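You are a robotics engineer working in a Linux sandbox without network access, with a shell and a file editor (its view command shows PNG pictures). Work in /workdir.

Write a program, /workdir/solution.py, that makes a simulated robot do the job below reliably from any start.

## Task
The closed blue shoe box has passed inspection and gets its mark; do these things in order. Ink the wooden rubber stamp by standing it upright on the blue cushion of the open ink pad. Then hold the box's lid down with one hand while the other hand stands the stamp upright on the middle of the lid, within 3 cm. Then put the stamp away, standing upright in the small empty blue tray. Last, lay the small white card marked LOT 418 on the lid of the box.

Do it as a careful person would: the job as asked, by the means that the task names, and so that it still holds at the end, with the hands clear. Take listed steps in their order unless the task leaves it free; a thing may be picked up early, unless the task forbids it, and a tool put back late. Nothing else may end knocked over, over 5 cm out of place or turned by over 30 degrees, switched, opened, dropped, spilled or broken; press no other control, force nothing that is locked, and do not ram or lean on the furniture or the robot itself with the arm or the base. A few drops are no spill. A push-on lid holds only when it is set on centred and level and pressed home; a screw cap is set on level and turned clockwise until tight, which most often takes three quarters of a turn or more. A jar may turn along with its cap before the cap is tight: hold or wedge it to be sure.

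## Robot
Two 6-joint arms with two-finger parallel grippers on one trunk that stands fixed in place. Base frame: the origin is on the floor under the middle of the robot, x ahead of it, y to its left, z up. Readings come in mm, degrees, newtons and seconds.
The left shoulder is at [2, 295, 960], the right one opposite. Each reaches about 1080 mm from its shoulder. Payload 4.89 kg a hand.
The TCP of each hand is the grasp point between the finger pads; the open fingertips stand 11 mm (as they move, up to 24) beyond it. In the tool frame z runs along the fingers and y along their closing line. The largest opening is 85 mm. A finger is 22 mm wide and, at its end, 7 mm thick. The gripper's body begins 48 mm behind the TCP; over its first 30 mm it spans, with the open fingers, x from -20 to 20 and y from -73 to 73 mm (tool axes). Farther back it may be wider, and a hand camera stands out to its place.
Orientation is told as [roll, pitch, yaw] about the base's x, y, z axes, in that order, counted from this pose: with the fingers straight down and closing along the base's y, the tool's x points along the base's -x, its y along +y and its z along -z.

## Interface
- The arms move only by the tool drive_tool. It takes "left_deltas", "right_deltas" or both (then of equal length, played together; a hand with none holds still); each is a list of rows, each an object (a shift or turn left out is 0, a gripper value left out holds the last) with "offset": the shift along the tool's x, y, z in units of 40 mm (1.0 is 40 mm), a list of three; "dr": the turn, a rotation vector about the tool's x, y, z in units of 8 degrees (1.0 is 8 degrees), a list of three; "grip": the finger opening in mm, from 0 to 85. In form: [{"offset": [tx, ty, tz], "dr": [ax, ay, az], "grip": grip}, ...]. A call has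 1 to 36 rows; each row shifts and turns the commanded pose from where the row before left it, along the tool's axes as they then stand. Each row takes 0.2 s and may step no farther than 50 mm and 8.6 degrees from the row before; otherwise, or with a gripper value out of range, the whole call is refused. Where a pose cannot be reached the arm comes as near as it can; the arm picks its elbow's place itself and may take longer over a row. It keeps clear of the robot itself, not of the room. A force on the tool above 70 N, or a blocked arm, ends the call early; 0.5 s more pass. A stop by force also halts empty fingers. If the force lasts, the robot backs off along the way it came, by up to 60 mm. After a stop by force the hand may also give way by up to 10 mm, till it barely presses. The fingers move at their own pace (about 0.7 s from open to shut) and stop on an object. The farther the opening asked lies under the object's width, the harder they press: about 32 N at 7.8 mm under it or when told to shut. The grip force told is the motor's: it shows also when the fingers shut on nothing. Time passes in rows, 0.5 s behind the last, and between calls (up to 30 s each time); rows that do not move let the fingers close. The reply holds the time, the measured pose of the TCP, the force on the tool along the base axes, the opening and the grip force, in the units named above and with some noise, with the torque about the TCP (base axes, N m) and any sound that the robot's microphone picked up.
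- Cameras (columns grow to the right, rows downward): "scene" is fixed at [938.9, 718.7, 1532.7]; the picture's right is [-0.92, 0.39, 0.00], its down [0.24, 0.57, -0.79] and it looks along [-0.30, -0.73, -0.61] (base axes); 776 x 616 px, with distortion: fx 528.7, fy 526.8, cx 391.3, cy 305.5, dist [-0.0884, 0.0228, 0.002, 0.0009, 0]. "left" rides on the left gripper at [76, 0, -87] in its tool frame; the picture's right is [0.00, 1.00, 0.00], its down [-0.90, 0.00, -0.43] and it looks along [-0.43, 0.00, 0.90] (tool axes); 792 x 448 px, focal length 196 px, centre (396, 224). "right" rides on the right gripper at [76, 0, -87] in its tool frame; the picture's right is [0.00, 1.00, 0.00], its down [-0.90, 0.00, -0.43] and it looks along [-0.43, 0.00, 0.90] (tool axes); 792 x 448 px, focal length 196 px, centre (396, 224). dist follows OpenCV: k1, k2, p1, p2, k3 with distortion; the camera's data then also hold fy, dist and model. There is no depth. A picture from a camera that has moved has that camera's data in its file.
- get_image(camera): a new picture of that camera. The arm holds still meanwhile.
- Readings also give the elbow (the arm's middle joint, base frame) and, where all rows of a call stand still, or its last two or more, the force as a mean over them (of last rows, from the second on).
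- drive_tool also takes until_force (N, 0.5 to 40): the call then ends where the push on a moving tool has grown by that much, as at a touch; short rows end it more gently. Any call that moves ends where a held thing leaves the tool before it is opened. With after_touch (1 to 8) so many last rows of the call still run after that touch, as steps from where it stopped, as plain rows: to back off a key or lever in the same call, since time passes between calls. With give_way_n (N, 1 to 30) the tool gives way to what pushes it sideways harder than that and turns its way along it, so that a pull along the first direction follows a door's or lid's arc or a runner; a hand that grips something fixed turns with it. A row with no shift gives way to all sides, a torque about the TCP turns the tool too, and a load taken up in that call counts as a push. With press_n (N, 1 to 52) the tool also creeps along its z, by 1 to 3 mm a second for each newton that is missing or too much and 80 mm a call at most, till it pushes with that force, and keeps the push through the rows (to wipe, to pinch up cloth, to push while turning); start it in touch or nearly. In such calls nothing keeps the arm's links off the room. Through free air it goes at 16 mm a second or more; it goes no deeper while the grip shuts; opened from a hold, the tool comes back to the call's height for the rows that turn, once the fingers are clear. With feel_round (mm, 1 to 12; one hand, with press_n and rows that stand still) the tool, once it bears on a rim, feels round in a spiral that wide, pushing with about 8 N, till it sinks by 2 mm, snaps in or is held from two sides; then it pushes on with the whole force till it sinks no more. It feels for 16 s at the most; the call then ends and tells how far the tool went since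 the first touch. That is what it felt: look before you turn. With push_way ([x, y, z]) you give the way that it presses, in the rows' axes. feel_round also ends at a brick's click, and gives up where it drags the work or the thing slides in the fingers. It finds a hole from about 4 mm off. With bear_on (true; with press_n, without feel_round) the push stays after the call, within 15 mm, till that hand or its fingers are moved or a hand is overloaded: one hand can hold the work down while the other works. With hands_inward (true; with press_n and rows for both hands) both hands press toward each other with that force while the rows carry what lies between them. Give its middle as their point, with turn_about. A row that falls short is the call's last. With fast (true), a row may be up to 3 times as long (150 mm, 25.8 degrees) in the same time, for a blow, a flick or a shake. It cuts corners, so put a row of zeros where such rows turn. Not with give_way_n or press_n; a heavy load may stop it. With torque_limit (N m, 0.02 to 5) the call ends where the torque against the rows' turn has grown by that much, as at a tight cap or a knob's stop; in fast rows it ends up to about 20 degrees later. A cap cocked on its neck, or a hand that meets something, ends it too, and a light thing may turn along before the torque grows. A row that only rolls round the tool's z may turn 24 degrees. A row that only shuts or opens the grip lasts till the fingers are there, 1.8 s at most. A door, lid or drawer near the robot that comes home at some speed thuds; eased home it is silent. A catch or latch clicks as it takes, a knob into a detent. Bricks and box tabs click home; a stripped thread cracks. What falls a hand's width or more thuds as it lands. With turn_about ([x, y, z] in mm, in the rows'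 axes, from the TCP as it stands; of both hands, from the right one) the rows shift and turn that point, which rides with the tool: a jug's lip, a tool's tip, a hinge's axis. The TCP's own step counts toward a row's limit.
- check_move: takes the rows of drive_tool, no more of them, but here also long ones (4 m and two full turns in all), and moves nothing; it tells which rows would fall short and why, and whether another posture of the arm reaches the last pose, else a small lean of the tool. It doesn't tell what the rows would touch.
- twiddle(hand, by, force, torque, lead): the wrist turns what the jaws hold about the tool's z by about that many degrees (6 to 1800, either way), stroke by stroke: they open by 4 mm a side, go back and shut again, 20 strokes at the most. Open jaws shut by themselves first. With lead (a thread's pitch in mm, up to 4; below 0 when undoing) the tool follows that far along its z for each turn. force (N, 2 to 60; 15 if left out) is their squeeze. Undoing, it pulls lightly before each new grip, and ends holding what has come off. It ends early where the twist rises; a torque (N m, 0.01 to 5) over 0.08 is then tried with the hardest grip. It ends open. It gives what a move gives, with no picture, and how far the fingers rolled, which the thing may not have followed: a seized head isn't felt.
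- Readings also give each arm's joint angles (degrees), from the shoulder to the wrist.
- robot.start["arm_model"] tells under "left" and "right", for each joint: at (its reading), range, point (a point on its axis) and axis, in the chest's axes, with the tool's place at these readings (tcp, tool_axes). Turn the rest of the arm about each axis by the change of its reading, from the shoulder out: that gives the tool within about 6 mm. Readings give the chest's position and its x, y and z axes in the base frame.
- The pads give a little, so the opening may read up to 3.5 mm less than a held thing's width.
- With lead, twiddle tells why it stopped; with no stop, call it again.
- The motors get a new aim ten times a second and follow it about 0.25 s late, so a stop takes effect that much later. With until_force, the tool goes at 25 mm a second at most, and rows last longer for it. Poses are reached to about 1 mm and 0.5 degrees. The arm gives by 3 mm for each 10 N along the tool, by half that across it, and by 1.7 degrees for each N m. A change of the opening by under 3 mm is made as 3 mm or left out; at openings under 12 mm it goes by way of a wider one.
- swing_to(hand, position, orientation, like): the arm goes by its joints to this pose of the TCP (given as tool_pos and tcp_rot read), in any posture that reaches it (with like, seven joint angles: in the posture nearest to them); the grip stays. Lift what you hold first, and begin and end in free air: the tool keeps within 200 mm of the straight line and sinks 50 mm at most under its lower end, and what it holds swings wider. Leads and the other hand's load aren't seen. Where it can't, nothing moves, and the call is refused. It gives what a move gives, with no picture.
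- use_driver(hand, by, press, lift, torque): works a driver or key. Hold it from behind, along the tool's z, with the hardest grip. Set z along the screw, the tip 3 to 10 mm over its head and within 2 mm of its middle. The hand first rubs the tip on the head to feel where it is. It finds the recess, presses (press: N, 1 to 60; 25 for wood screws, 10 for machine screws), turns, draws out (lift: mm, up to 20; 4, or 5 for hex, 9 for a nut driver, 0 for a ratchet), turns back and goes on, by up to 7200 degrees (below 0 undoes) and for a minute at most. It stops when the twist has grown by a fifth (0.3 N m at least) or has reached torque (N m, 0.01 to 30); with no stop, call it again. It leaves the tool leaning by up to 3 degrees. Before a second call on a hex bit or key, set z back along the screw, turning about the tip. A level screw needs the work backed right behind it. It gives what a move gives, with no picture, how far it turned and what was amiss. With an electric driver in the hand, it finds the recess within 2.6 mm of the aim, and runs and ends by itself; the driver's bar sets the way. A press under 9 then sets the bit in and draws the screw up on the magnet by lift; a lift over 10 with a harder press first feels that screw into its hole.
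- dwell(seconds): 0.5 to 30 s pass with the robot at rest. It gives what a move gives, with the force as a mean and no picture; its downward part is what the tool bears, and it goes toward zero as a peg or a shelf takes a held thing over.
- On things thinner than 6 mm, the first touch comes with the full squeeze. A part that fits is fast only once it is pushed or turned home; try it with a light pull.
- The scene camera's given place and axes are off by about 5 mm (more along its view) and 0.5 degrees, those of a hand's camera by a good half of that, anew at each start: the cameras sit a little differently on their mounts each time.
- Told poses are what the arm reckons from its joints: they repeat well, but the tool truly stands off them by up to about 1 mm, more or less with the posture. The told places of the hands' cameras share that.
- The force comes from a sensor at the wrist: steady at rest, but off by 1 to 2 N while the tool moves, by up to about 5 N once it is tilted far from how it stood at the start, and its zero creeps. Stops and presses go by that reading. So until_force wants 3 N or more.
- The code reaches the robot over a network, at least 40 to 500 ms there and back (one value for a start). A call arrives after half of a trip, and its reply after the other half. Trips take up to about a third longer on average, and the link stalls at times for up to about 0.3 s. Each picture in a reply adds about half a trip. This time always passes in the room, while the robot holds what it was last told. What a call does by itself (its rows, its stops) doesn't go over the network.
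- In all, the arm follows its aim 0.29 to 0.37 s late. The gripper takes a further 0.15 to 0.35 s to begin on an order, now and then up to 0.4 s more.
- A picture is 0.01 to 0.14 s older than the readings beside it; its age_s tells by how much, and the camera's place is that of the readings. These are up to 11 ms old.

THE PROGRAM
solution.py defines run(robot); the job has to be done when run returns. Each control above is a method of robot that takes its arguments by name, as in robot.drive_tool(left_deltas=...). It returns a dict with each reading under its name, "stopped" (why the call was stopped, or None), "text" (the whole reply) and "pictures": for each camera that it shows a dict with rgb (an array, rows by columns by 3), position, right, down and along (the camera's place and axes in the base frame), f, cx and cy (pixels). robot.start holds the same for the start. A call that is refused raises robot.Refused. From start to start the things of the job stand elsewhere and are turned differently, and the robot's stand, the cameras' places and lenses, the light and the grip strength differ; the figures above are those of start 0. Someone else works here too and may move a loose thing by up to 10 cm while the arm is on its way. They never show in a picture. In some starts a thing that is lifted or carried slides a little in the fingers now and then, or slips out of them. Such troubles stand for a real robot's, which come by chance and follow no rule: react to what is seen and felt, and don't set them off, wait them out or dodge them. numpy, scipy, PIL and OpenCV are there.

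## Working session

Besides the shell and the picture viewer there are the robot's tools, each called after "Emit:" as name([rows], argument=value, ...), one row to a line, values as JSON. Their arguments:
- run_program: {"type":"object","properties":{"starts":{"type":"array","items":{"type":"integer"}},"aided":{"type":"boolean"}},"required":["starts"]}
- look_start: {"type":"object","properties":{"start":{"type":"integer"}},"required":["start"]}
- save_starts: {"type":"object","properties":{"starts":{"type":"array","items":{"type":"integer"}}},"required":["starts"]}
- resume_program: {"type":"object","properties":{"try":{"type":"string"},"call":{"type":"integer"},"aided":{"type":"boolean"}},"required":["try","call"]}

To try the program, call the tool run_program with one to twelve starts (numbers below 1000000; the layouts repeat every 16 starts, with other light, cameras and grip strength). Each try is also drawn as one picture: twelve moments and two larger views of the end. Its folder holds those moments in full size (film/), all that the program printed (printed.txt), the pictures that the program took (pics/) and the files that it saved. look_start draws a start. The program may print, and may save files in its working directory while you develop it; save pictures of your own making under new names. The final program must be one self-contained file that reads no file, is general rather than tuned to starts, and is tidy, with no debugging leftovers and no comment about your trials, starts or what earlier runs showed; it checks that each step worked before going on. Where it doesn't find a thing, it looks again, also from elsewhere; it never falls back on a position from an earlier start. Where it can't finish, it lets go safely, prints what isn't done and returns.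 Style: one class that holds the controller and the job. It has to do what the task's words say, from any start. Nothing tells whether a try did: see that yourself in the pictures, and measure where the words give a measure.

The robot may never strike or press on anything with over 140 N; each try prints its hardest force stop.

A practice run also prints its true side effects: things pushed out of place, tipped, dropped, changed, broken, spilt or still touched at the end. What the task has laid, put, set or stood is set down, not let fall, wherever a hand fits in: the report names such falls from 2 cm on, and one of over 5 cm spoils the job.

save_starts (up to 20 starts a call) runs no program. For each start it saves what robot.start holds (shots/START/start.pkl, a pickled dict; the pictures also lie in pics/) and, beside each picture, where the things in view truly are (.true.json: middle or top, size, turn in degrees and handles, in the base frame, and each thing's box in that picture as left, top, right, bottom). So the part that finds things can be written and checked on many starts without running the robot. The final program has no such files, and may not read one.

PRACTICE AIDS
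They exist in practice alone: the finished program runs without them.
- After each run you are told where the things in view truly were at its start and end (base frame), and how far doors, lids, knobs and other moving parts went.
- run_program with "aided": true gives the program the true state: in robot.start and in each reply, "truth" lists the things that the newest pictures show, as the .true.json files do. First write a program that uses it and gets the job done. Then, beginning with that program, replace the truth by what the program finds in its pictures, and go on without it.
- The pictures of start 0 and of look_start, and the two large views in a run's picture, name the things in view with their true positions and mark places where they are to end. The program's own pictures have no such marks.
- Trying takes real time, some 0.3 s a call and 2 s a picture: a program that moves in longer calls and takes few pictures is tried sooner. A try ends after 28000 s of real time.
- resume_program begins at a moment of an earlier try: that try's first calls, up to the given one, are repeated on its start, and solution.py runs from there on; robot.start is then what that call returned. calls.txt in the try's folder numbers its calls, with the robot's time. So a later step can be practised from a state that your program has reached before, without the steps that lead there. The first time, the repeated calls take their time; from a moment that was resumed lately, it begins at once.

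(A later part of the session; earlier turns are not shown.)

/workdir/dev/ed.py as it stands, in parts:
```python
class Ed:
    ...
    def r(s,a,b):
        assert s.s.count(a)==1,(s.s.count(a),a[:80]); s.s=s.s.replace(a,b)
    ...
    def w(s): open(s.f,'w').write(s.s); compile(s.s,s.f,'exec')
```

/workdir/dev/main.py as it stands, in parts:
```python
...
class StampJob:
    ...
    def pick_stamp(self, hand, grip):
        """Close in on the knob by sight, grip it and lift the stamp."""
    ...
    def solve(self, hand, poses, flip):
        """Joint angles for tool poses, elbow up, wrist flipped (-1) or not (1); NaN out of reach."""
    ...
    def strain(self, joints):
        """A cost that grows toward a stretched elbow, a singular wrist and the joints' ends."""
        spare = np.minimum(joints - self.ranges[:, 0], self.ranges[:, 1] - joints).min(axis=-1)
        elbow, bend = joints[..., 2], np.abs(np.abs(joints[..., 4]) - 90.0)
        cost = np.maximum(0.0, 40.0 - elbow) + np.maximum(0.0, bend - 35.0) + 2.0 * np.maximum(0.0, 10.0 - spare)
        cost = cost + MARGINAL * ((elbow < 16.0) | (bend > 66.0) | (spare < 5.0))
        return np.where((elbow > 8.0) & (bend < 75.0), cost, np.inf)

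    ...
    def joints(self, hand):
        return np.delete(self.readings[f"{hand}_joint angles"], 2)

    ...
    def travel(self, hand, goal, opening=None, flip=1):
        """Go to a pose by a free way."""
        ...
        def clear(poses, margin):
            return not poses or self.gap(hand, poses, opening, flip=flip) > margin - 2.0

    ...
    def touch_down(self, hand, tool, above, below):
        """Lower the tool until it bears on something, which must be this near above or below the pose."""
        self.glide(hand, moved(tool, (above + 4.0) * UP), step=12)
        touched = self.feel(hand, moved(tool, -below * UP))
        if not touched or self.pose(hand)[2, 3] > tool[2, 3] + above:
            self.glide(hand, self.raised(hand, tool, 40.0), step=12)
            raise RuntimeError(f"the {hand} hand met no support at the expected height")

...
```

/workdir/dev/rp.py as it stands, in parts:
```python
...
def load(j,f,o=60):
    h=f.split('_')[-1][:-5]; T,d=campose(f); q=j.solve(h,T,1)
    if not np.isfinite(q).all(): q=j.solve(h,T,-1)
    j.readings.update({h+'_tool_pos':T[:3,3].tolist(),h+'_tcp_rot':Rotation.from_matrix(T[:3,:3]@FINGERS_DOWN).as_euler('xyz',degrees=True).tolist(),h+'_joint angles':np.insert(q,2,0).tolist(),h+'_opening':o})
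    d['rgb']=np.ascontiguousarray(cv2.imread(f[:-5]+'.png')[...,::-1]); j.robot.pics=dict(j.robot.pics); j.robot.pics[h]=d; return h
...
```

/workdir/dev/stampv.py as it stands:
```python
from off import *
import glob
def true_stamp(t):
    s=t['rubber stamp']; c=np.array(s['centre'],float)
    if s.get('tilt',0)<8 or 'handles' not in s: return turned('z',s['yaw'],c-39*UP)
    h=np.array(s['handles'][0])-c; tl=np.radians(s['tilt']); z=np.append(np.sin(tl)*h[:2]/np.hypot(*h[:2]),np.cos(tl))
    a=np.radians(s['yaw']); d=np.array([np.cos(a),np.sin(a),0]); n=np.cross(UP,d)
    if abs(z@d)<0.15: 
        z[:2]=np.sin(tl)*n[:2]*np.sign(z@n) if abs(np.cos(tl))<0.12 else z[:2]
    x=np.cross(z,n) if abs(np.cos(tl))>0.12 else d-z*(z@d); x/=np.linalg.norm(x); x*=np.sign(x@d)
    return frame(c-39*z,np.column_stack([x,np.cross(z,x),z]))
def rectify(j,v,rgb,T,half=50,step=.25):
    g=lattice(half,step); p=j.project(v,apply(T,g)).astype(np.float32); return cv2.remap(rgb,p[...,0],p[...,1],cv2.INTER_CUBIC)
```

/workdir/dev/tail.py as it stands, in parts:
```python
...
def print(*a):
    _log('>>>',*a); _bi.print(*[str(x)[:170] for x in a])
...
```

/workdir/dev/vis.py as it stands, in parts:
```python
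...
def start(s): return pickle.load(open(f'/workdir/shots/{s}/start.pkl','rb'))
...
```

```bash
cd /workdir/dev; cat t14.py; cat py; cat sim.py; cat stress.py; cat tail.py; ls /workdir /workdir/runs 2>/dev/null | head -80
```

```text
from stampv import *
import re
np.set_printoptions(suppress=True,precision=1,linewidth=200)
j,t,cam,rgb=job_pkl('../runs/024_start80/c333_left.pkl')
print('counter',j.counter[:3,3],yaw_of(j.counter)); print(j.base,j.shoulder_offset,j.wrist_offset,j.wrist_length)
for q in ([28,57,76,203,121,-140],[28,56,76,202,121,-140]):
    T,B=j.links('left',np.array(q,float)); print('tcp',T[:3,3])
    for i,b in enumerate(B):
        g=j.room_gap(b[None],('stamp',))
        if g<60: print(i,b,round(g),local(j.counter,b[:3]))
# the least model gap of links to the counter in all runs that were not blocked
rows=[]
for f in sorted(glob.glob('../runs/0[12]*/log.txt')):
    pk=sorted(glob.glob(f[:-7]+'c*.pkl'))
    if not pk: continue
    d=pickle.load(open(pk[-1],'rb')); 
    if d.get('counter') is None: continue
    j.counter=d['counter']; j.things={}
    for l in open(f):
        m=re.search(r'^(#\d+) .* ([lr]) \d+r p.* q(\[[^]]*\])(.*)',l)
        if m:
            h='left' if m[2]=='l' else 'right'; B=j.links(h,np.array(eval(m[3]),float))[1]
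            g=[j.room_gap(b[None],('detector','back')) for b in B[10:]] if B[10:,2].min()<980 else [99]
            if min(g)<45: rows.append((round(min(g)),int(np.argmin(g))+10,f.split('/')[2],m[1],h,m[3],'BLOCKED' if 'blocked' in m[4] else ''))
rows.sort(); seen=set()
for r in rows:
    if (r[2],r[1],r[6]) not in seen: seen.add((r[2],r[1],r[6])); print(*r)
#!/bin/bash
PYTHONPATH=$PYTHONPATH:/workdir/dev exec python "$@"
"""Kinematic stand-in: perception = truth + noise; tests planning only."""
from off import *
import main, io, contextlib
class Refused(Exception): pass
class Robot:
    Refused=Refused
    def __init__(s,st): s.start=st; s.job=None; s.calls=0; s.rows=0; s.mingap=(1e9,''); s.press={}
    def set(s,h,T,flip,op=None):
        j=s.job; q=j.solve(h,T,flip)
        if not np.isfinite(q).all(): raise AssertionError(f'UNREACHABLE {h} {T[:3,3].round()}')
        r={h+'_tool_pos':T[:3,3].tolist(),h+'_tcp_rot':Rotation.from_matrix(T[:3,:3]@FINGERS_DOWN).as_euler('xyz',degrees=True).tolist(),h+'_joint angles':np.insert(q,2,0).tolist()}
        j.readings.update(r)
    def drive_tool(s,left_deltas=None,right_deltas=None,until_force=None,press_n=None,bear_on=False,**k):
        j=s.job; h='left' if left_deltas else 'right'; rows=left_deltas or right_deltas; s.calls+=1; s.rows+=len(rows); stop=None
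        assert len(rows)<=36
        j.readings[h+'_wrist_force']=[0,0,8.*bear_on]
        for r in rows:
            o=np.array(r.get('offset',(0,0,0)))*40.; d=np.array(r.get('dr',(0,0,0)))*8.
            assert np.linalg.norm(o)<=50 and np.linalg.norm(d)<=8.6,('ROW',o,d)
            T0=j.pose(h); T=T0@frame(o,Rotation.from_rotvec(d,degrees=True).as_matrix())
            s.set(h,T,j.flip(h))
            if 'grip' in r: j.fingers(h,r['grip'])
            if press_n and not bear_on and not j.held[h] and j.touching_card(T0): j.true['card']=moved(j.true['card'],(T[:3,3]-T0[:3,3])*(1,1,0))
            if until_force and not j.held[h] and j.opening(h)<5 and j.true['stamp'][2,2]<.8 and j.flip(h)>0:
                g=j.ball_gap(j.hand_balls(T,0.),j.placed(j.true["stamp"],STAMP_BALLS)); d=(T[:3,3]-T0[:3,3])*(1,1,0)
                if g<0 and np.linalg.norm(d)>.5:
                    j.true['stamp']=moved(j.true['stamp'],d)
                    if j.events[-1:]!=['N']: j.events.append('N')
            if j.held[h]: j.true[j.held[h][0]]=T@j.held[h][1]
            if until_force and j.contact(h): stop='as much as was asked'; break
            g=j.ball_gap(j.current_balls('left'),j.current_balls('right'))
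            if g<s.mingap[0]: s.mingap=(round(g),'arms')
        return {'stopped':stop}
    def dwell(s,seconds): return {'stopped':None}
    def swing_to(s,hand,position,orientation,like):
        s.calls+=1; s.set(hand,frame(position,Rotation.from_euler('xyz',orientation,degrees=True).as_matrix()@FINGERS_DOWN),1 if like[5]>0 else -1); return {'stopped':None}
EDGE={}
def world(s):
    j,t=job_start(s)
    if s not in EDGE: j.survey(); EDGE[s]=j.counter
    P=lambda n,k,dy=0: turned('z',t[n]['yaw']+dy,(*t[n][k][:2],860.))
    tr=t['sachet tray']
    W={'box':P('box lid','centre'),'tray':P('sachet tray','top'),'pad':P('ink pad','top'),'stamp':P('rubber stamp','centre'),'card':P('inspection card','centre')}
    W['detector']=frame((EDGE[s][0,3]+257,DET[s],860.))
    return j.robot.start,W,EDGE[s]
DET=json.load(open('/workdir/dev/det.json'))
class Sim(StampJob):
    def __init__(s,st,W,edge,rng,noise=2.):
        r=Robot(st); super().__init__(r); r.job=s; s.true=dict(W); s.counter=edge; s.rng=rng; s.noise=noise; s.held=dict.fromkeys(HANDS); s.events=[]; s.hook=None
    def seen(s,n): 
        T=s.true[n]; p=T[:3,3]; return frame(p+np.append(s.rng.normal(0,s.noise,2),0))@turned('z',s.rng.normal(0,.7))@frame(-p)@T
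    def look(s,hand):
        if s.hook: s.hook(s)
        names=[n for n in LOOKS if not any(l and l[0]==n for l in s.load.values())]
        for n in names: s.things[n]=s.seen(n)
        return names
    def snap(s,c): return None
    def sees_held_card(s,hand,watcher): return bool(s.held[hand])
    def see_card(s,hand):
        if s.hook: s.hook(s)
        c=apply(s.pose(hand),CAMERA); p=s.true['card'][:3,3]; d=np.linalg.norm(p-c); r=(p-c)/d; rt=r@s.pose(hand)[:3,:3]
        if rt@(-.43,0,.9)<.7 or c[2]<p[2]+60: return False
        s.things['card']=s.seen('card')
        if d<170: s.events.append('OWN'); return True
        sight=np.column_stack([p-np.linspace(70,d,8)[:,None]*r,np.full(8,10.)])
        return d<480 and s.ball_gap(sight,s.current_balls(OTHER[hand]))>0 and s.room_gap(sight,('counter',))>0
    def search_card(s,v): return s.seen('card')
    def search(s,v,n,near=None): s.events.append('SCENE'); return s.seen(n)
    def true_ground(s,p):
        keep=s.things; s.things=s.true; g=s.ground(p); s.things=keep; return g
    def fingers(s,h,g):
        T=s.pose(h); op=g
        if g>5 and s.held[h]:
            n=s.held[h][0]; s.held[h]=None; X=s.true[n]; z=s.true_ground(X[:3,3]); s.true[n]=turned('z',yaw_of(X),(*X[:2,3],z)) if n=='card' or X[2,2]>.8 else X; s.events.append(f'{h[0]}:{n[0]}@{z-860:.0f}'+'L'*int(n=='stamp' and X[2,2]<.8))
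        elif g==0:
            if np.linalg.norm(apply(s.true['stamp'],KNOB)-T[:3,3])<25: s.held[h]='stamp',np.linalg.inv(T)@s.true['stamp']; op=30.6
            elif s.flip(h)<0 and np.linalg.norm(s.true['card'][:3,3]-T[:3,3])<90: s.held[h]='card',np.linalg.inv(T)@s.true['card']; op=.3
        s.readings[h+'_opening']=op
    def touching_card(s,T): return np.linalg.norm(apply(T,TIP*UP)-s.true['card'][:3,3])<35
    def contact(s,h):
        T=s.pose(h)
        if s.held[h] and s.held[h][0]=='stamp': X=s.true['stamp']; return min(apply(X,outline(BLOCK,0,1))[:,2].min(),apply(X,KNOB)[2]-15.5)<=s.true_ground(X[:3,3])+1
        if s.opening(h)>40: return False
        if s.flip(h)<0: return not s.held[h] and local(s.counter,apply(T,TIP*UP))[0]>0
        p=apply(T,[(-11,0,TIP),(11,0,TIP)]); p=p[p[:,2].argmin()]; return p[2]<=s.true_ground(p)+1
def go(s,W=None,seed=0,hook=None,verbose=False):
    st,W0,edge=world(s); j=Sim(st,W or W0,edge,np.random.default_rng(seed)); j.hook=hook; buf=io.StringIO(); t0=time.time()
    with contextlib.redirect_stdout(buf):
        try: j.run()
        except AssertionError as e: print('ASSERT',e)
    L=buf.getvalue().strip().split('\n'); bad=[l for l in L if not l.startswith('done')]
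    ok=sum(l.startswith('done') for l in L)==4 and not any('ASSERT' in l for l in L)
    u=[]; [u.append(b) for b in bad if b not in u]
    return ok,f"{'OK  ' if ok else 'FAIL'} {s} {j.robot.calls}c {j.robot.rows}r gap{j.robot.mingap[0]} {time.time()-t0:.0f}s {' '.join(j.events)} {len(bad)} "+' | '.join(b[:90] for b in u[:3]),j
if __name__=='__main__':
    from multiprocessing import Pool
    def f(s): return go(s,seed=s)[1]
    with Pool(2) as p:
        for r in p.imap(f,[int(a) for a in sys.argv[1:]] or range(16)): print(r,flush=True)


# ---- development only: open the fingers part way through every first carry, to practise the recovery
_run0=run
def run(robot):
    rng=np.random.default_rng(int(abs(np.sum(robot.start['pictures']['scene']['position']))*1000))
    armed=[False]; follow=StampJob.follow
    def dropping(self,hand,path,*a,**k):
        if armed[0] and self.load[hand] and len(path)>=7 and not a and not k and _tb.extract_stack()[-2].name=='travel':
            armed[0]=False
            follow(self,hand,path[:rng.integers(2,len(path)-1)])
            at=(self.pose(hand)@self.load[hand][1])[:3,3].round().tolist()
            self.load[hand]=None; self.set_fingers(hand,50.0); self.robot.dwell(seconds=1.0)
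            self.follow(hand,self.straight(self.pose(hand),self.pose(hand)@frame(-25*UP),45.0))
            self.set_fingers(hand,0.0)
            raise RuntimeError(f'TEST DROP {hand} at {at}')
        return follow(self,hand,path,*a,**k)
    StampJob.follow=dropping
    def job(self):
        for n,station in enumerate(('tray','pad','box','tray','pad','tray')):
            armed[0]=True
            if not self.persist(station,lambda: self.stand_stamp(station)): print('FAILED',n,station); return
        print('all recovered')
    StampJob.run=job
    _run0(robot)


# ---- development logging only
import pickle as _pk, time as _tm, traceback as _tb
import builtins as _bi
def _log(*a):
    with open('log.txt','a') as f: _bi.print(*a,file=f)
def print(*a):
    _log('>>>',*a); _bi.print(*[str(x)[:170] for x in a])
class _Spy:
    def __init__(s, robot):
        s._r=robot; s.start=robot.start; s.Refused=robot.Refused; s.n=0; s.job=None; s.truth={}
        for t in robot.start.get('truth',[]): s.truth[t['name']+('*' if t['name'] in('ink pad','sachet tray') and 'top' not in t else '')]=t
    def __getattr__(s, name):
        def call(**kw):
            rep=getattr(s._r,name)(**kw); s.n+=1
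            for t in rep.get('truth',[]) or []: s.truth[t['name']+('*' if t['name'] in('ink pad','sachet tray') and 'top' not in t else '')]=t
            if name=='get_image':
                s.fresh=[t['name'] for t in rep.get('truth',[]) or []]
                cam=kw['camera']; P=dict(rep['pictures'][cam]); P['rgb']=cv2.imencode('.png',P['rgb'])[1]
                _pk.dump({'cam':cam,'pic':P,'st':{k:v for k,v in s.job.readings.items() if k.startswith(('left','right'))},'truth':dict(s.truth),'fresh':[t['name'] for t in rep.get('truth',[]) or []],'things':dict(s.job.things),'counter':s.job.counter,'load':dict(s.job.load)},open(f'c{s.n:03d}_{cam}.pkl','wb'))
            hands=[h for h in HANDS if h+'_deltas' in kw or kw.get('hand')==h]
            who='/'.join(f.name for f in _tb.extract_stack()[:-1] if f.name not in('look','_run_module_as_main','<lambda>','persist','run','follow','snap','<module>','<genexpr>','call','main','wrapped','_run_module_as_main','_run_code','stand_stamp','lay_card','transfer'))[-40:]
            extra=''.join(f" {h[0]} {len(kw.get(h+'_deltas',[]))}r p{rep[h+'_tool_pos']} F{rep[h+'_wrist_force']} o{rep[h+'_opening']} q{np.delete(rep[h+'_joint angles'],2).round().astype(int).tolist()}" for h in hands)
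            _log(f"#{s.n} t{rep.get('t')} {who} {kw.get('camera','')}{extra} {(rep.get('stopped') or '')[:400]}", *[l for l in rep['text'].split('\n') if 'sound' in l or 'heard' in l or 'short' in l])
            return rep
        return call
_NAMES={'box':'box lid','tray':'sachet tray','pad':'ink pad','stamp':'rubber stamp','card':'inspection card'}
def _err(job,names):
    out=[]
    for n in names:
        t=job.robot.truth.get(_NAMES.get(n))
        if n in job.things and t and n=='tray': t=dict(t,yaw=t['yaw']+90*(t['size'][0]<t['size'][1])+90)
        if n in job.things and t:
            T=job.things[n]; c=apply(T,(0,0,39 if n=='stamp' else 0)); tc=np.array(t.get('top',t.get('centre')))
            out.append(f"{n} d({c[0]-tc[0]:.0f},{c[1]-tc[1]:.0f},{(yaw_of(T)-t.get('yaw',0)+90)%180-90:.0f}deg)"+(f" true{t['centre']} tilt{t.get('tilt')} up{T[2,2]:.1f}" if n in('stamp','card') else ''))
        elif n in job.things: out.append(f"{n} {job.things[n][:3,3].round()} {yaw_of(job.things[n]):.0f}")
    return '; '.join(out)
def run(robot):
    spy=_Spy(robot); job=StampJob(spy); spy.job=job
    def wrap(name,after):
        f=getattr(job,name)
        def wrapped(*a,**k):
            t0=_tm.process_time(); r=f(*a,**k); _log('    ',name,f'{_tm.process_time()-t0:.1f}s',after(r)); return r
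        setattr(job,name,wrapped)
    wrap('look',lambda r:_err(job,r))
    mc=job.match_card; job.dbg=[]
    def match(*a):
        r=mc(*a); job.dbg.append(f'{r[0]:.2f}'[1:] if r[1] is not None else '-'); return r
    job.match_card=match
    def dbg():
        s='/'.join(job.dbg); job.dbg=[]; return s
    wrap('see_card',lambda r:f'{r} m{dbg()} '+_err(job,['card'])+(f' edge {job.counter[0,3]:.1f} over {job.overhang(job.things["card"]):.1f}' if 'card' in job.things else ''))
    wrap('sees_held_card',lambda r:f'{r} m{dbg()}')
    wrap('plan_transfer',lambda r:r and (r.hand,r.target,Rotation.from_matrix(r.grip[:3,:3]).as_euler('ZYZ',degrees=True).round().tolist()))
    wrap('plan_nudge',lambda r:(r[0],Rotation.from_matrix(r[1][:3,:3]).as_euler('ZYZ',degrees=True).round().tolist(),r[2].round().tolist()))
    wrap('plan_slide',lambda r:(r[0],r[2].round()))
    carry=job.station_of_stamp; notes=[]
    let=job.look
    def look(hand):
        r=let(hand); tr=spy.truth
        if _tb.extract_stack()[-3].name=='carry_stamp' and 'rubber stamp' in tr:
            s=tr['rubber stamp']; c=np.array(s['centre'])
            near=min(((np.hypot(*(c-tr[n].get('top',tr[n].get('centre')))[:2]),n) for n in('ink pad','box lid','sachet tray') if n in tr))
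            notes.append(f"{near[1]} {near[0]:.0f}mm tilt{s['tilt']}")
        for h in HANDS:
            if job.load[h] and job.load[h][0]=='stamp' and 'rubber stamp' in spy.fresh:
                s=tr['rubber stamp']; T=job.pose(h)@job.load[h][1]
                _log('      held: off',(np.array(s['centre'])-apply(T,(0,0,39))).round().tolist(),'tilt',s['tilt'],'yaw',round((s['yaw']-yaw_of(T)+90)%180-90))
        return r
    job.look=look
    job.run()
    if notes: print('truth:',notes)
/workdir:
__pycache__
dev
pics
runs
shots
solution.py
start0

/workdir/runs:
002_start0
003_start0
004_start0
005_start0
006_start1
006_start2
006_start3
006_start4
006_start5
006_start6
007_start10
007_start2
007_start3
007_start4
007_start6
007_start7
007_start8
007_start9
008_start10
008_start11
008_start12
008_start13
008_start14
008_start15
008_start4
008_start8
009_start13
009_start16
009_start17
009_start18
009_start19
009_start21
009_start22
009_start23
009_start25
009_start26
010_start19
010_start20
010_start24
010_start25
010_start27
010_start28
010_start29
010_start30
010_start31
010_start32
011_start33
011_start34
011_start35
011_start36
011_start37
011_start38
011_start39
011_start40
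012_start33
012_start35
012_start36
012_start37
012_start38
012_start39
012_start41
012_start42
013_start100
013_start101
013_start102
013_start103
013_start104
013_start105
013_start106
013_start107
```

```bash
cd /workdir/dev; cat simlie.py; cat ed.py; cat sh.sh log.sh; cat moves.py
```

```text
from sim import *
def setup(k):
    rng=np.random.default_rng(k); s=k%16; st,W,edge=world(s); W=dict(W); j=Sim(st,W,edge,rng); j.things={n:W[n] for n in('box','tray','pad','detector')}
    kind=['free','free','tray','padlid','lid','bybox'][k%6 if k<1000 else 0] 
    for _ in range(5000):
        rest=STAMP_RESTS[1 if rng.random()<.8 else 2]
        if kind in('free','bybox'): p=apply(edge,(rng.uniform(40,400),rng.uniform(-150,400),0))
        elif kind=='tray': p=apply(W['tray'],(rng.uniform(-45,45),rng.uniform(-80,80),3))
        elif kind=='lid': p=apply(W['box'],(rng.uniform(-120,120),rng.uniform(-80,80),130))
        else: p=apply(W['pad'],(rng.uniform(-70,70),rng.uniform(75,130)*rng.choice((-1,1)),2))
        T=turned('z',rng.uniform(0,360),p)@rest; B=j.placed(T,STAMP_BALLS)
        g=j.room_gap(B,('counter','hollow'))
        if kind=='tray' and g>-1 or kind=='lid' or kind=='padlid' and j.room_gap(B,('counter','hollow','rim'))>0: break
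        if kind=='free' and j.room_gap(B,('counter',))>0 : break
        if kind=='bybox' and j.room_gap(B,('counter',))>0 and j.room_gap(B,('counter','hollow','pad','detector','back'))<25: break
    W['stamp']=T; return s,W,T,kind,j
def case(k):
    s,W,T,kind,j=setup(k)
    ok,txt,_=go(s,W,k); return ok,f"{k} {kind} {apply(T,KNOB).round().astype(int).tolist()} ax{np.degrees(np.arctan2(T[1,2],T[0,2])):.0f} {'end' if T[2,2]<-.1 else ''} "+txt
if __name__=='__main__':
    from multiprocessing import Pool
    ks=[int(a) for a in sys.argv[1:]] or range(72)
    with Pool(2) as p:
        R=p.map(case,ks,1)
    for ok,t in R:
        if not ok or 'L ' in t or len(ks)<20: print(t[:260])
    print(sum(r[0] for r in R),len(R))
class Ed:
    def __init__(s,f='/workdir/dev/main.py'): s.f=f; s.s=open(f).read()
    def r(s,a,b):
        assert s.s.count(a)==1,(s.s.count(a),a[:80]); s.s=s.s.replace(a,b)
    def fn(s,name,new):
        """replace a whole method (with decorator if any)"""
        import re
        m=re.search(r'(    @staticmethod\n)?    def '+name+r'\(.*?(?=\n    (?:def |@static|# ---)|\n\n\ndef )',s.s,re.S); assert m,name
        s.s=s.s[:m.start()]+(new.strip('\n')+'\n' if new.strip() else '')+s.s[m.end()+(0 if new.strip() else 1):]
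    def w(s): open(s.f,'w').write(s.s); compile(s.s,s.f,'exec')
#!/bin/bash
# compact log: sh.sh run from to
/workdir/dev/log.sh $1 $2 $3 400 | sed -E 's#/dropping##g; s#(box|tray|pad|detector) (d\([^)]*\)|\[[^]]*\] -?[0-9]+);? ?##g; s# q\[[^]]*\]##; s# t[0-9.]+ # #; s#[a-z_]*/([a-z_]+/[a-z_]+)#\1#g' | grep -v -E "^#[0-9]+ [a-z_/]+ (left|right|scene) $" | cut -c1-${4:-150}
#!/bin/bash
# usage: log.sh run from to width   (from/to are call numbers)
awk -v a=${2:-0} -v b=${3:-99999} '/^#/{n=substr($1,2)+0} n>=a&&n<=b' /workdir/runs/$1*/log.txt | sed -E 's# [a-z_]*module_as_main/_run_code/# #; s#stand_stamp/##; s#transfer/##; s/ tNone//; s/stopped in row ([0-9]+).*as much as was asked.*/TOUCH\1/; s/, /,/g; s/ tilt0 up1.0//; s/\.0([],])/\1/g' | cut -c1-${4:-200}
import pickle,glob,sys,numpy as np
for run in sys.argv[1:]:
    last={}
    for f in sorted(glob.glob(f'../runs/{run}/c*.pkl')):
        t=pickle.load(open(f,'rb'))['truth']
        for n in('box lid','ink pad','sachet tray'):
            if n in t:
                p=np.array([*t[n].get('top',t[n].get('centre'))[:2],t[n]['yaw']])
                if n in last and np.abs(p-last[n]).max()>3: s=t['rubber stamp']; print(run,f.split('/')[-1][:4],n,(p-last[n]).tolist(),'stamp',s['centre'],s.get('tilt'))
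                last[n]=p
```

```bash
cd /workdir/dev; ./py t14.py; ./py - <<'E'
import pickle,numpy as np
d=pickle.load(open('/workdir/shots/0/start.pkl','rb'))
m=d['arm_model']['left']
for k,v in m.items(): print(k,v)
E
./sh.sh 024_start80 320 345 260
```

```text
counter [627.1   0.  860. ] 0.0
[ 59.9 420.1 960. ] 138.02231 133.96867 100.03051058178765
tcp [825.7   2.4 947.3]
17 [592.8 128.8 957.6  44. ] 59 [-34.3 128.8  97.6]
18 [624.4 112.  924.2  44. ] 20 [ -2.7 112.   64.2]
19 [638.  137.6 924.2  43. ] 18 [ 10.9 137.6  64.2]
20 [613.6  91.7 924.2  43. ] 23 [-13.5  91.7  64.2]
21 [589.2  45.8 924.2  43. ] 32 [-37.9  45.8  64.2]
22 [564.8  -0.1 924.2  43. ] 46 [-62.3  -0.1  64.2]
23 [557.3   3.9 900.7  43. ] 38 [-69.8   3.9  40.7]
24 [569.9  -2.8 939.9  43. ] 55 [-57.3  -2.8  79.9]
26 [ 595.   -16.2 1018.2   43. ] 58 [-32.1 -16.2 158.2]
28 [ 602.2  -15.6 1016.    43. ] 56 [-24.9 -15.6 156. ]
29 [ 633.1  -13.1 1006.5   43. ] 51 [  6.  -13.1 146.5]
tcp [826.1   2.1 958.5]
18 [624.9 111.8 935.4  44. ] 31 [ -2.2 111.8  75.4]
19 [638.5 137.4 935.4  43. ] 25 [ 11.4 137.4  75.4]
20 [614.1  91.5 935.4  43. ] 34 [-13.   91.5  75.4]
21 [589.7  45.6 935.4  43. ] 41 [-37.4  45.6  75.4]
22 [565.3  -0.3 935.4  43. ] 55 [-61.8  -0.3  75.4]
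23 [557.7   3.7 911.9  43. ] 44 [-69.4   3.7  51.9]
28 [ 602.6  -15.8 1027.2   43. ] 59 [-24.5 -15.8 167.2]
29 [ 633.6  -13.3 1017.7   43. ] 54 [  6.5 -13.3 157.7]
20 18 024_start80 #339 left [28, 57, 76, 203, 121, -140] BLOCKED
25 19 015_start54 #168 right [45, 59, 79, 212, 120, 33] 
27 18 024_start80 #338 left [28, 56, 77, 202, 121, -140] 
30 23 015_start56 #214 left [14, 48, 90, 193, 58, -1] 
33 23 024_start80 #218 left [10, 50, 85, 193, 57, 11] 
44 23 016_start61 #69 left [10, 47, 94, 203, 64, 139] 
at [24.9, -9.51, 0.0, 79.67, 70.16, 90.08, 24.86]
range [[-170.0, 170.0], [-95.0, 112.0], [0.0, 0.0], [2.0, 164.0], [-66.0, 273.0], [-170.0, 170.0], [-175.0, 175.0]]
point [[60.0, 420.0, 0.0], [1.9, 294.8, 0.0], [1.9, 294.8, 0.0], [-6.6, 443.2, 419.2], [327.8, 288.0, 552.2], [274.3, 172.8, 552.2], [365.1, 130.8, 452.2]]
axis [[0.0, 0.0, -1.0], [0.4211, 0.907, 0.0], [0.0, 0.0, 0.0], [0.4211, 0.907, 0.0], [-0.4211, -0.907, 0.0], [0.907, -0.4211, 0.0001], [-0.0007, -0.0012, 1.0]]
slides [False, False, False, False, False, False, False]
tcp [365.2, 131.0, 310.2]
tool_axes [[-1.0, 0.0007, -0.0007], [0.0007, 1.0, 0.0012], [0.0007, 0.0012, -1.0]]
     look 0.1s 
#321 survey/viewpoints  l 8r p[696.8,175.4,1157.1] F[-0.9,2.1,-0.2] o0.0 
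     look 0.5s 
#323 survey/viewpoints  r 14r p[721.2,-5.8,1157] F[-0.1,-2.6,0.5] o0.0 
     look 0.5s stamp d(1,-1,-2deg) true[695,267,880] tilt89 up0.0
#325 survey/look_closer/viewpoints  l 8r p[609.9,289,1004.6] F[-0.4,2,0.4] o0.0 
     look 0.5s stamp d(0,-1,1deg) true[695,267,880] tilt89 up0.0
     plan_transfer 3.6s ('left','counter',[20,160,0])
#327 park/travel  r 14r p[499,-299.3,1209.7] F[0.8,-0.6,0.4] o0.0 
#328 pick_stamp/travel/set_fingers  l 2r p[610,289,1004.5] F[0,1.6,0.7] o45.9 
#329 pick_stamp/travel  l 29r p[645.3,258.6,956.5] F[-0.3,1.3,0.1] o45.9 
     look 0.1s stamp d(8,4,-1deg) true[695,267,880] tilt89 up0.0
#331 pick_stamp/glide  l 4r p[662.6,267.9,928.9] F[-0.7,0.8,-0.2] o45.9 
#332 pick_stamp/feel  l 14r p[675.3,272.8,892.2] F[-0.2,1.6,-0.5] o45.9 
     look 0.1s stamp d(13,6,-0deg) true[695,267,880] tilt89 up0.0
#334 pick_stamp/set_fingers  l 2r p[675.2,272.8,892.4] F[0,1.4,0.4] o30.3 
#335 pick_stamp/glide  l 7r p[675.2,273,936] F[-0.6,0.9,-0.6] o30.3 
#336 carry_stamp/lower_stamp/travel  l 36r p[823,1.6,954.4] F[-1.5,3.5,0.6] o30.3 
#337 carry_stamp/lower_stamp/travel  l 1r p[822.4,0.6,955.1] F[-1.5,3.3,-0.1] o30.3 
#338 lower_stamp/touch_down/glide  l 2r p[823,1.5,951.1] F[-1.2,3.7,0.2] o30.3 
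#339 lower_stamp/touch_down/feel  l 20r p[821.9,1.1,950.3] F[-0.5,3.6,-0.6] o30.3 stopped in row 9 (left hand): the arm was blocked (forearm on something outside); the commanded pose is now the measured one
>>> tray: stopped in row 9 (left hand): the arm was blocked (forearm on something outside); the commanded pose is now the measured one
#340 carry_stamp/lower_stamp/travel  l 1r p[824.2,1.1,951.7] F[-1.5,3.4,-0.2] o30.3 
#341 carry_stamp/lower_stamp/travel  l 1r p[822.7,1.3,956] F[-1.4,3.2,-0.3] o30.3 
#342 lower_stamp/touch_down/glide  l 2r p[822.6,1.1,950.7] F[-1.3,3.3,0] o30.3 
#343 lower_stamp/touch_down/feel  l 20r p[822.6,1.5,962.2] F[-1.3,3.8,-0.2] o30.3 stopped in row 8 (left hand): the arm was blocked (forearm on something outside); the commanded pose is now the measured one
>>> tray: stopped in row 8 (left hand): the arm was blocked (forearm on something outside); the commanded pose is now the measured one
#344 carry_stamp/lower_stamp/travel  l 2r p[823,0.5,955.1] F[-1.5,3.1,0.5] o30.3 
#345 carry_stamp/lower_stamp/travel  l 1r p[822.1,1.7,954.7] F[-1.5,3.1,0.4] o30.3 
```

```bash
cd /workdir/dev; ./py - <<'E'
from ed import Ed
e=Ed()
e.r('''        self.failed_grips = []                  # tool poses from which the knob could not be taken
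''','''        self.failures = []                      # tool poses at which taking or standing the stamp failed
''')
e.r('''            self.failed_grips.append(plan.grip)
            self.pick_stamp(plan.hand, plan.grip)
            self.failed_grips.clear()
''','''            self.failures.append(plan.grip)
            self.pick_stamp(plan.hand, plan.grip)
            self.failures.clear()
''')
e.r('''                 + 0.05 * np.abs(joints - self.joints(hand)).sum(axis=1))
        for failed in self.failed_grips:
            alike = np.abs(np.sum(grips[:, :3, 1:3] * failed[:3, 1:3], axis=1)).min(axis=1) > np.cos(np.radians(20))
            costs += 100.0 * (alike & (np.linalg.norm(grips[:, :3, 3] - failed[:3, 3], axis=1) < 20))
''','''                 + 0.05 * np.abs(joints - self.joints(hand)).sum(axis=1) + self.doubt(grips, 20.0))
''')
e.r('''    def grip_gap(self, hand, grip):''','''    def doubt(self, tools, radius):
        """A cost for tool poses near, and turned like, those at which an attempt has just failed."""
        costs = np.zeros(len(tools))
        for failed in self.failures:
            alike = np.abs(np.sum(tools[:, :3, 1:3] * failed[:3, 1:3], axis=1)).min(axis=1) > np.cos(np.radians(20))
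            costs += 100.0 * (alike & (np.linalg.norm(tools[:, :3, 3] - failed[:3, 3], axis=1) < radius))
        return costs

    def grip_gap(self, hand, grip):''')
e.r('''        costs = (places.costs + self.strain(joints) + self.strain(self.solve(hand, tools, 1))
''','''        costs = (places.costs + self.strain(joints) + self.strain(self.solve(hand, tools, 1)) + self.doubt(tools, 80.0)
''')
e.r('''        self.travel(hand, hover)
        self.touch_down(hand, tool, 16.0, 36.0)
''','''        self.travel(hand, hover)
        self.failures.append(tool)
        self.touch_down(hand, tool, 16.0, 36.0)
        self.failures.clear()
''')
e.r('''                 (middle - 7 * across, wrist_1 - 7 * across, 44, 9), (wrist_1 + 22 * across, wrist_2, 43, 4),
                 (wrist_2 - 25 * link, centre, 43, 4), (centre - 25 * tool_z, centre + 40 * tool_z, 43, 3))
''','''                 (middle - 7 * across, wrist_1 - 7 * across, 44, 9), (wrist_1, wrist_1, 78, 1),
                 (wrist_1 + 22 * across, wrist_2, 43, 4), (wrist_2 - 25 * link, centre, 43, 4),
                 (centre - 25 * tool_z, centre + 40 * tool_z, 43, 3))
''')
e.w()
E
awk 'length>120{print FILENAME": "FNR}' main.py; grep -n "failed_grips" *.py | grep -v "^main_" ; time ./py sim.py; ls ../runs/024_start80 | head -30; ls ../runs/024_start80/film
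```

```text
OK   0 90c 845r gap51 7s l:s@14 l:s@130 r:s@3 r:c@130 0 
OK   1 79c 736r gap32 7s l:s@14 l:s@130 l:s@3 r:c@130 0 
OK   2 75c 671r gap42 8s l:s@14 l:s@130 l:s@3 r:c@130 0 
OK   3 81c 750r gap61 5s r:s@14 r:s@130 r:s@3 r:c@130 0 
OK   4 90c 817r gap28 9s l:s@14 r:s@130 l:s@3 r:c@130 1 putting the stamp away: the stamp is not where it was seen
OK   5 86c 786r gap33 9s l:s@14 l:s@130 l:s@3 r:c@130 1 putting the stamp away: the stamp is not where it was seen
OK   6 83c 781r gap51 5s l:s@14 r:s@130 l:s@3 r:c@130 0 
OK   7 100c 845r gap61 12s l:s@14 r:s@130 l:s@3 r:c@130 3 putting the stamp away: the stamp is not where it was seen
OK   8 87c 796r gap45 8s l:s@14 l:s@130 r:s@3 r:c@130 1 inking the stamp: the stamp is not where it was seen
OK   9 81c 760r gap43 6s l:s@14 r:s@130 l:s@3 r:c@130 0 
OK   10 85c 801r gap52 6s l:s@14 l:s@130 l:s@3 r:c@130 0 
OK   11 79c 691r gap32 8s l:s@14 l:s@130 l:s@3 r:c@130 0 
OK   12 82c 814r gap44 6s l:s@14 r:s@130 r:s@3 r:c@130 0 
OK   13 79c 732r gap48 6s l:s@14 l:s@130 l:s@3 r:c@130 0 
OK   14 75c 658r gap63 7s l:s@14 l:s@130 l:s@3 r:c@130 0 
OK   15 81c 752r gap34 7s l:s@14 l:s@130 l:s@3 r:c@130 0 
c001_left.pkl
c003_left.pkl
c005_right.pkl
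c009_left.pkl
c012_left.pkl
c020_left.pkl
c022_left.pkl
c023_left.pkl
c025_left.pkl
c028_left.pkl
c031_left.pkl
c040_left.pkl
c044_left.pkl
c047_left.pkl
c057_left.pkl
c059_left.pkl
c062_left.pkl
c066_left.pkl
c070_left.pkl
c073_left.pkl
c075_left.pkl
c078_left.pkl
c086_left.pkl
c088_left.pkl
c091_left.pkl
c094_left.pkl
c103_left.pkl
c107_left.pkl
c110_left.pkl
c120_left.pkl
00_0s.png
01_24s.png
02_65s.png
03_95s.png
04_130s.png
05_171s.png
06_247s.png
07_311s.png
08_391s.png
09_493s.png
10_691s.png
11_773s.png
real	1m3.553s
user	1m59.764s
sys	0m0.207s
```

View /workdir/runs/024_start80/film/10_691s.png

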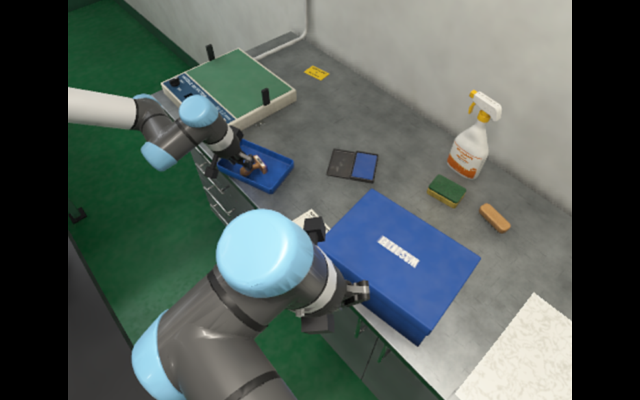

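```bash
cd /workdir/dev; time ./py simlie.py; ls ../runs/024_start80 | grep -v pkl; tail -5 ../runs/024_start80/printed.txt | cut -c1-300
```

```text
1 free [999, -93, 876] ax-108  FAIL 1 38c 389r gap37 23s N 13 inking the stamp: the stamp is out of reach | not done: inking the stamp, stamping the lid, putting the stamp away, laying the card on t
2 tray [811, 273, 878] ax-70  OK   2 105c 989r gap42 15s l:s@0L l:s@0 l:s@14 r:s@130 l:s@3 r:c@130 0 
3 padlid [1037, 72, 878] ax-56  FAIL 3 84c 1342r gap43 17s N 13 inking the stamp: the stamp does not get within reach of its place | inking the stamp: the stamp is out of reach | not done: inking the stamp, stamping the lid, putting the stamp away, laying the 
4 lid [780, -341, 1006] ax29 end OK   4 119c 1104r gap34 20s r:s@0L r:s@0 l:s@14 r:s@130 l:s@3 r:c@130 1 inking the stamp: the stamp is not where it was seen
10 lid [952, -175, 1006] ax54 end FAIL 10 18c 114r gap52 10s  13 inking the stamp: the stamp is out of reach | not done: inking the stamp, stamping the lid, putting the stamp away, laying the card on t
11 bybox [968, -127, 876] ax-43  FAIL 11 274c 5574r gap40 43s N SCENE SCENE SCENE SCENE SCENE SCENE SCENE SCENE SCENE SCENE SCENE 13 inking the stamp: the stamp is out of reach | inking the stamp: not found: stamp | not done: inking the stamp, stamping the lid
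14 tray [1015, 349, 879] ax-50 end OK   14 107c 1044r gap49 14s N l:s@0L l:s@0 l:s@14 l:s@130 l:s@3 r:c@130 0 
16 lid [840, -237, 1006] ax35  OK   0 107c 988r gap41 16s r:s@0L l:s@0 l:s@14 l:s@130 r:s@3 r:c@130 0 
19 free [1011, 379, 876] ax67  OK   3 104c 1031r gap37 10s l:s@0L l:s@0 l:s@14 r:s@130 r:s@3 r:c@130 0 
20 tray [990, 277, 878] ax7  OK   4 105c 1032r gap30 13s l:s@0L l:s@0 r:s@14 r:s@130 l:s@3 r:c@130 0 
26 tray [1055, 430, 879] ax61 end OK   10 135c 1534r gap52 18s N l:s@0L l:s@0 l:s@14 l:s@130 l:s@3 r:c@130 1 inking the stamp: the stamp does not get within reach of its place
28 lid [719, -409, 1006] ax12 end OK   12 117c 1166r gap41 18s r:s@0L l:s@0 r:s@14 r:s@130 r:s@3 r:c@130 1 inking the stamp: the stamp is not where it was seen
38 tray [940, 356, 879] ax179 end FAIL 6 18c 139r gap52 16s  13 inking the stamp: the stamp is out of reach | not done: inking the stamp, stamping the lid, putting the stamp away, laying the card on t
48 free [945, 265, 876] ax20  OK   0 109c 1063r gap38 13s l:s@0L l:s@0 l:s@14 l:s@130 r:s@3 r:c@130 0 
51 padlid [849, -34, 878] ax-77 end OK   3 105c 1060r gap35 12s l:s@0L l:s@0 r:s@14 r:s@130 r:s@3 r:c@130 0 
55 free [738, -128, 876] ax-100  OK   7 105c 992r gap45 16s r:s@0L l:s@0 l:s@14 l:s@130 l:s@3 r:c@130 0 
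57 padlid [972, 61, 878] ax52  OK   9 132c 1469r gap42 15s N r:s@0L l:s@0 l:s@14 l:s@130 l:s@3 r:c@130 1 inking the stamp: the stamp does not get within reach of its place
61 free [926, 228, 876] ax165  OK   13 101c 948r gap50 10s l:s@0L l:s@0 l:s@14 l:s@130 l:s@3 r:c@130 0 
62 tray [1048, 342, 878] ax14  OK   14 102c 1006r gap49 11s l:s@0L l:s@0 l:s@14 l:s@130 l:s@3 r:c@130 0 
63 padlid [972, 184, 878] ax-18  OK   15 105c 1040r gap35 11s l:s@0L l:s@0 l:s@14 l:s@130 l:s@3 r:c@130 0 
66 free [899, -12, 876] ax30  OK   2 106c 1013r gap42 16s r:s@0L r:s@0 l:s@14 l:s@130 l:s@3 r:c@130 0 
68 tray [1013, 227, 879] ax1 end OK   4 146c 1401r gap34 17s N l:s@0L l:s@0 r:s@14 r:s@130 l:s@3 r:c@130 3 inking the stamp: the stamp is not where it was seen | laying the card on the lid: the card is not between the fingers
67 72
calls.txt
film
film.png
log.txt
pics
printed.txt
solution.py
tray: stopped in row 8 (left hand): the arm was blocked (forearm on something outside); the commanded pose is now the measured one
tray: stopped in row 9 (left hand): the arm was blocked (forearm on something outside); the commanded pose is now the measured one
tray: stopped in row 9 (left hand): the arm was blocked (forearm on something outside); the commanded pose is now the measured one
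FAILED 5 tray
truth: ['sachet tray 166mm tilt89', 'ink pad 137mm tilt0', 'sachet tray 1mm tilt0', 'sachet tray 166mm tilt89', 'ink pad 137mm tilt0', 'ink pad 2mm tilt0', 'box lid 1mm tilt0', 
real	8m10.903s
user	16m0.432s
sys	0m0.403s
```

```bash
cd /workdir/dev; cat t13.py; ./py t13.py 38; cp main.py /tmp/new.py; cp main_024.py main.py; ./py simlie.py 38; cp /tmp/new.py main.py
```

```text
from simlie import *
import traceback
d=Robot.drive_tool
def spy(s,**k):
    r=d(s,**k); j=s.job; h='left' if 'left_deltas' in k else 'right'
    g=j.ball_gap(j.current_balls('left'),j.current_balls('right'))
    print('  ','/'.join(f.name for f in traceback.extract_stack()[-6:-2]),h[0],len(k[h+'_deltas']),j.pose(h)[:3,3].round(),j.joints(h).round(),round(g),round(j.gap(h,[j.pose(h)],j.opening(h))),file=sys.stderr)
    return r
Robot.drive_tool=spy
k=int(sys.argv[1]); s,W,T,kind,j=setup(k)
print({n:(W[n][:3,3].round(),round(yaw_of(W[n]))) for n in W})
ok,txt,j=go(s,W,k); print(txt)
{'box': (array([ 722., -229.,  860.]), 27), 'tray': (array([1013.,  398.,  860.]), 91), 'pad': (array([899.,  16., 860.]), -10), 'stamp': (array([999., 355., 898.]), -1), 'card': (array([730.,  59., 860.]), -163), 'detector': (array([838., 668., 860.]), 0)}
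FAIL 6 18c 139r gap52 17s  13 inking the stamp: the stamp is out of reach | not done: inking the stamp, stamping the lid, putting the stamp away, laying the card on t
38 tray [940, 356, 879] ax179 end FAIL 6 18c 139r gap52 16s  13 inking the stamp: the stamp is out of reach | not done: inking the stamp, stamping the lid, putting the stamp away, laying the card on t
0 1   <lambda>/stand_stamp/survey/viewpoints l 35 [ 684.  100. 1179.] [  18.   18.   71.  108.   96. -163.] 218 198
   <lambda>/stand_stamp/survey/viewpoints r 22 [ 742.  -45. 1157.] [ 11.  28.  61. 103.  63. 119.] 52 32
   stand_stamp/survey/look_closer/viewpoints l 13 [ 877.  330. 1014.] [  -1.   35.   75.  139.   97. -168.] 256 110
   persist/find_card/<genexpr>/viewpoints l 15 [ 546.   61. 1008.] [  33.   14.  121.  180.  115. -157.] 153 133
   nudge_stamp/plan_nudge/look_closer/viewpoints l 15 [ 873.  331. 1014.] [  -1.   34.   76.  140.   97. -168.] 257 110
   nudge_stamp/plan_nudge/look_closer/viewpoints l 1 [ 876.  331. 1014.] [  -1.   35.   76.  139.   97. -168.] 257 110
   nudge_stamp/plan_nudge/look_closer/viewpoints l 1 [ 876.  336. 1014.] [  -1.   35.   76.  140.   97. -168.] 261 109
   nudge_stamp/plan_nudge/look_closer/viewpoints l 1 [ 877.  326. 1014.] [  -1.   35.   75.  139.   97. -168.] 252 110
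   nudge_stamp/plan_nudge/look_closer/viewpoints l 1 [ 878.  333. 1014.] [  -1.   35.   75.  139.   97. -168.] 258 110
   nudge_stamp/plan_nudge/look_closer/viewpoints l 1 [ 879.  327. 1014.] [  -1.   35.   75.  139.   97. -168.] 253 110
   nudge_stamp/plan_nudge/look_closer/viewpoints l 1 [ 878.  331. 1014.] [  -1.   35.   75.  139.   97. -168.] 257 110
   nudge_stamp/plan_nudge/look_closer/viewpoints l 1 [ 879.  327. 1014.] [  -1.   35.   75.  139.   97. -168.] 253 110
   nudge_stamp/plan_nudge/look_closer/viewpoints l 1 [ 877.  332. 1014.] [  -1.   35.   76.  139.   97. -168.] 258 110
   nudge_stamp/plan_nudge/look_closer/viewpoints l 1 [ 876.  331. 1014.] [  -1.   35.   76.  140.   97. -168.] 257 110
   nudge_stamp/plan_nudge/look_closer/viewpoints l 1 [ 876.  331. 1014.] [  -1.   35.   76.  140.   97. -168.] 257 110
   nudge_stamp/plan_nudge/look_closer/viewpoints l 1 [ 878.  331. 1014.] [  -1.   35.   75.  139.   97. -168.] 257 110
   <lambda>/clear_away/park/travel l 15 [ 500.  300. 1210.] [  -2.  -18.  102.  104.   89. -132.] 308 288
   <lambda>/clear_away/park/travel r 13 [ 500. -300. 1210.] [ -2. -18. 102. 104.  89. 128.] 375 215
```

```bash
cd /workdir/dev; cat main.py tail.py > ../solution.py; sed -n 322,330p ../runs/024_start80/calls.txt | cut -c1-150
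```

```text
322 666.2 s get_image
323 670.3 s drive_tool
324 670.4 s get_image
325 673.2 s drive_tool
326 673.4 s get_image
327 681.2 s drive_tool
328 683.0 s drive_tool
329 689.6 s drive_tool
330 689.7 s get_image
```

Emit:
resume_program(try="024_start80", call=326, aided=true)

```text
start 80: the program ran to its end; ended at 1039 s after 167 calls; force stops 0; side effects: none; picture: runs/025_start80/film.png
truly, at the start (base frame, mm): rubber stamp middle [894.0, 282.0, 899.0], turned 0.0 degrees; ink pad top [962.0, 57.0, 874.0], turned 36.0 degrees; box lid middle [755.0, -243.0, 972.0], turned 98.0 degrees; sachet tray top [709.0, 269.0, 863.0], turned -161.0 degrees; inspection card middle [702.0, -4.0, 860.0], turned -93.0 degrees; sachet tray middle [709.0, 269.0, 875.0], turned -71.0 degrees
truly, at the end (base frame, mm): rubber stamp middle [712.0, 273.0, 903.0], turned -128.0 degrees; ink pad top [962.0, 57.0, 874.0], turned 36.0 degrees; box lid middle [755.0, -243.0, 972.0], turned 98.0 degrees; sachet tray top [712.0, 272.0, 863.0], turned -160.0 degrees; inspection card middle [747.0, -245.0, 990.0], turned -91.0 degrees; shoe box middle [755.0, -243.0, 923.0], turned 98.0 degrees; sachet tray middle [712.0, 272.0, 875.0], turned -70.0 degrees
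truly, parts that move: spray bottle trigger turns from 0 (shut) to 20 (open) degrees: -0 at the start, -0 to -0 on the way, -0 at the end; top packing bench drawer slides from 0 (shut) to 495 (open) mm: 0 at the start, 0 to 0 on the way, 0 at the end; second packing bench drawer slides from 0 (shut) to 495 (open) mm: 0 at the start, 0 to 0 on the way, 0 at the end; detector switch turns from 0 (shut) to 90 (open) degrees: 0 at the start, 0 to 0 on the way, 0 at the end; left bench cupboard door turns from 0 (shut) to 108 (open) degrees: 0 at the start, 0 to 0 on the way, 0 at the end
done: inking the stamp
done: stamping the lid
done: putting the stamp away
laying the card on the lid: the card is not seen at the edge
done: laying the card on the lid
truth: ['ink pad 139mm tilt0', 'ink pad 2mm tilt0', 'box lid 3mm tilt0', 'sachet tray 1mm tilt0']
```

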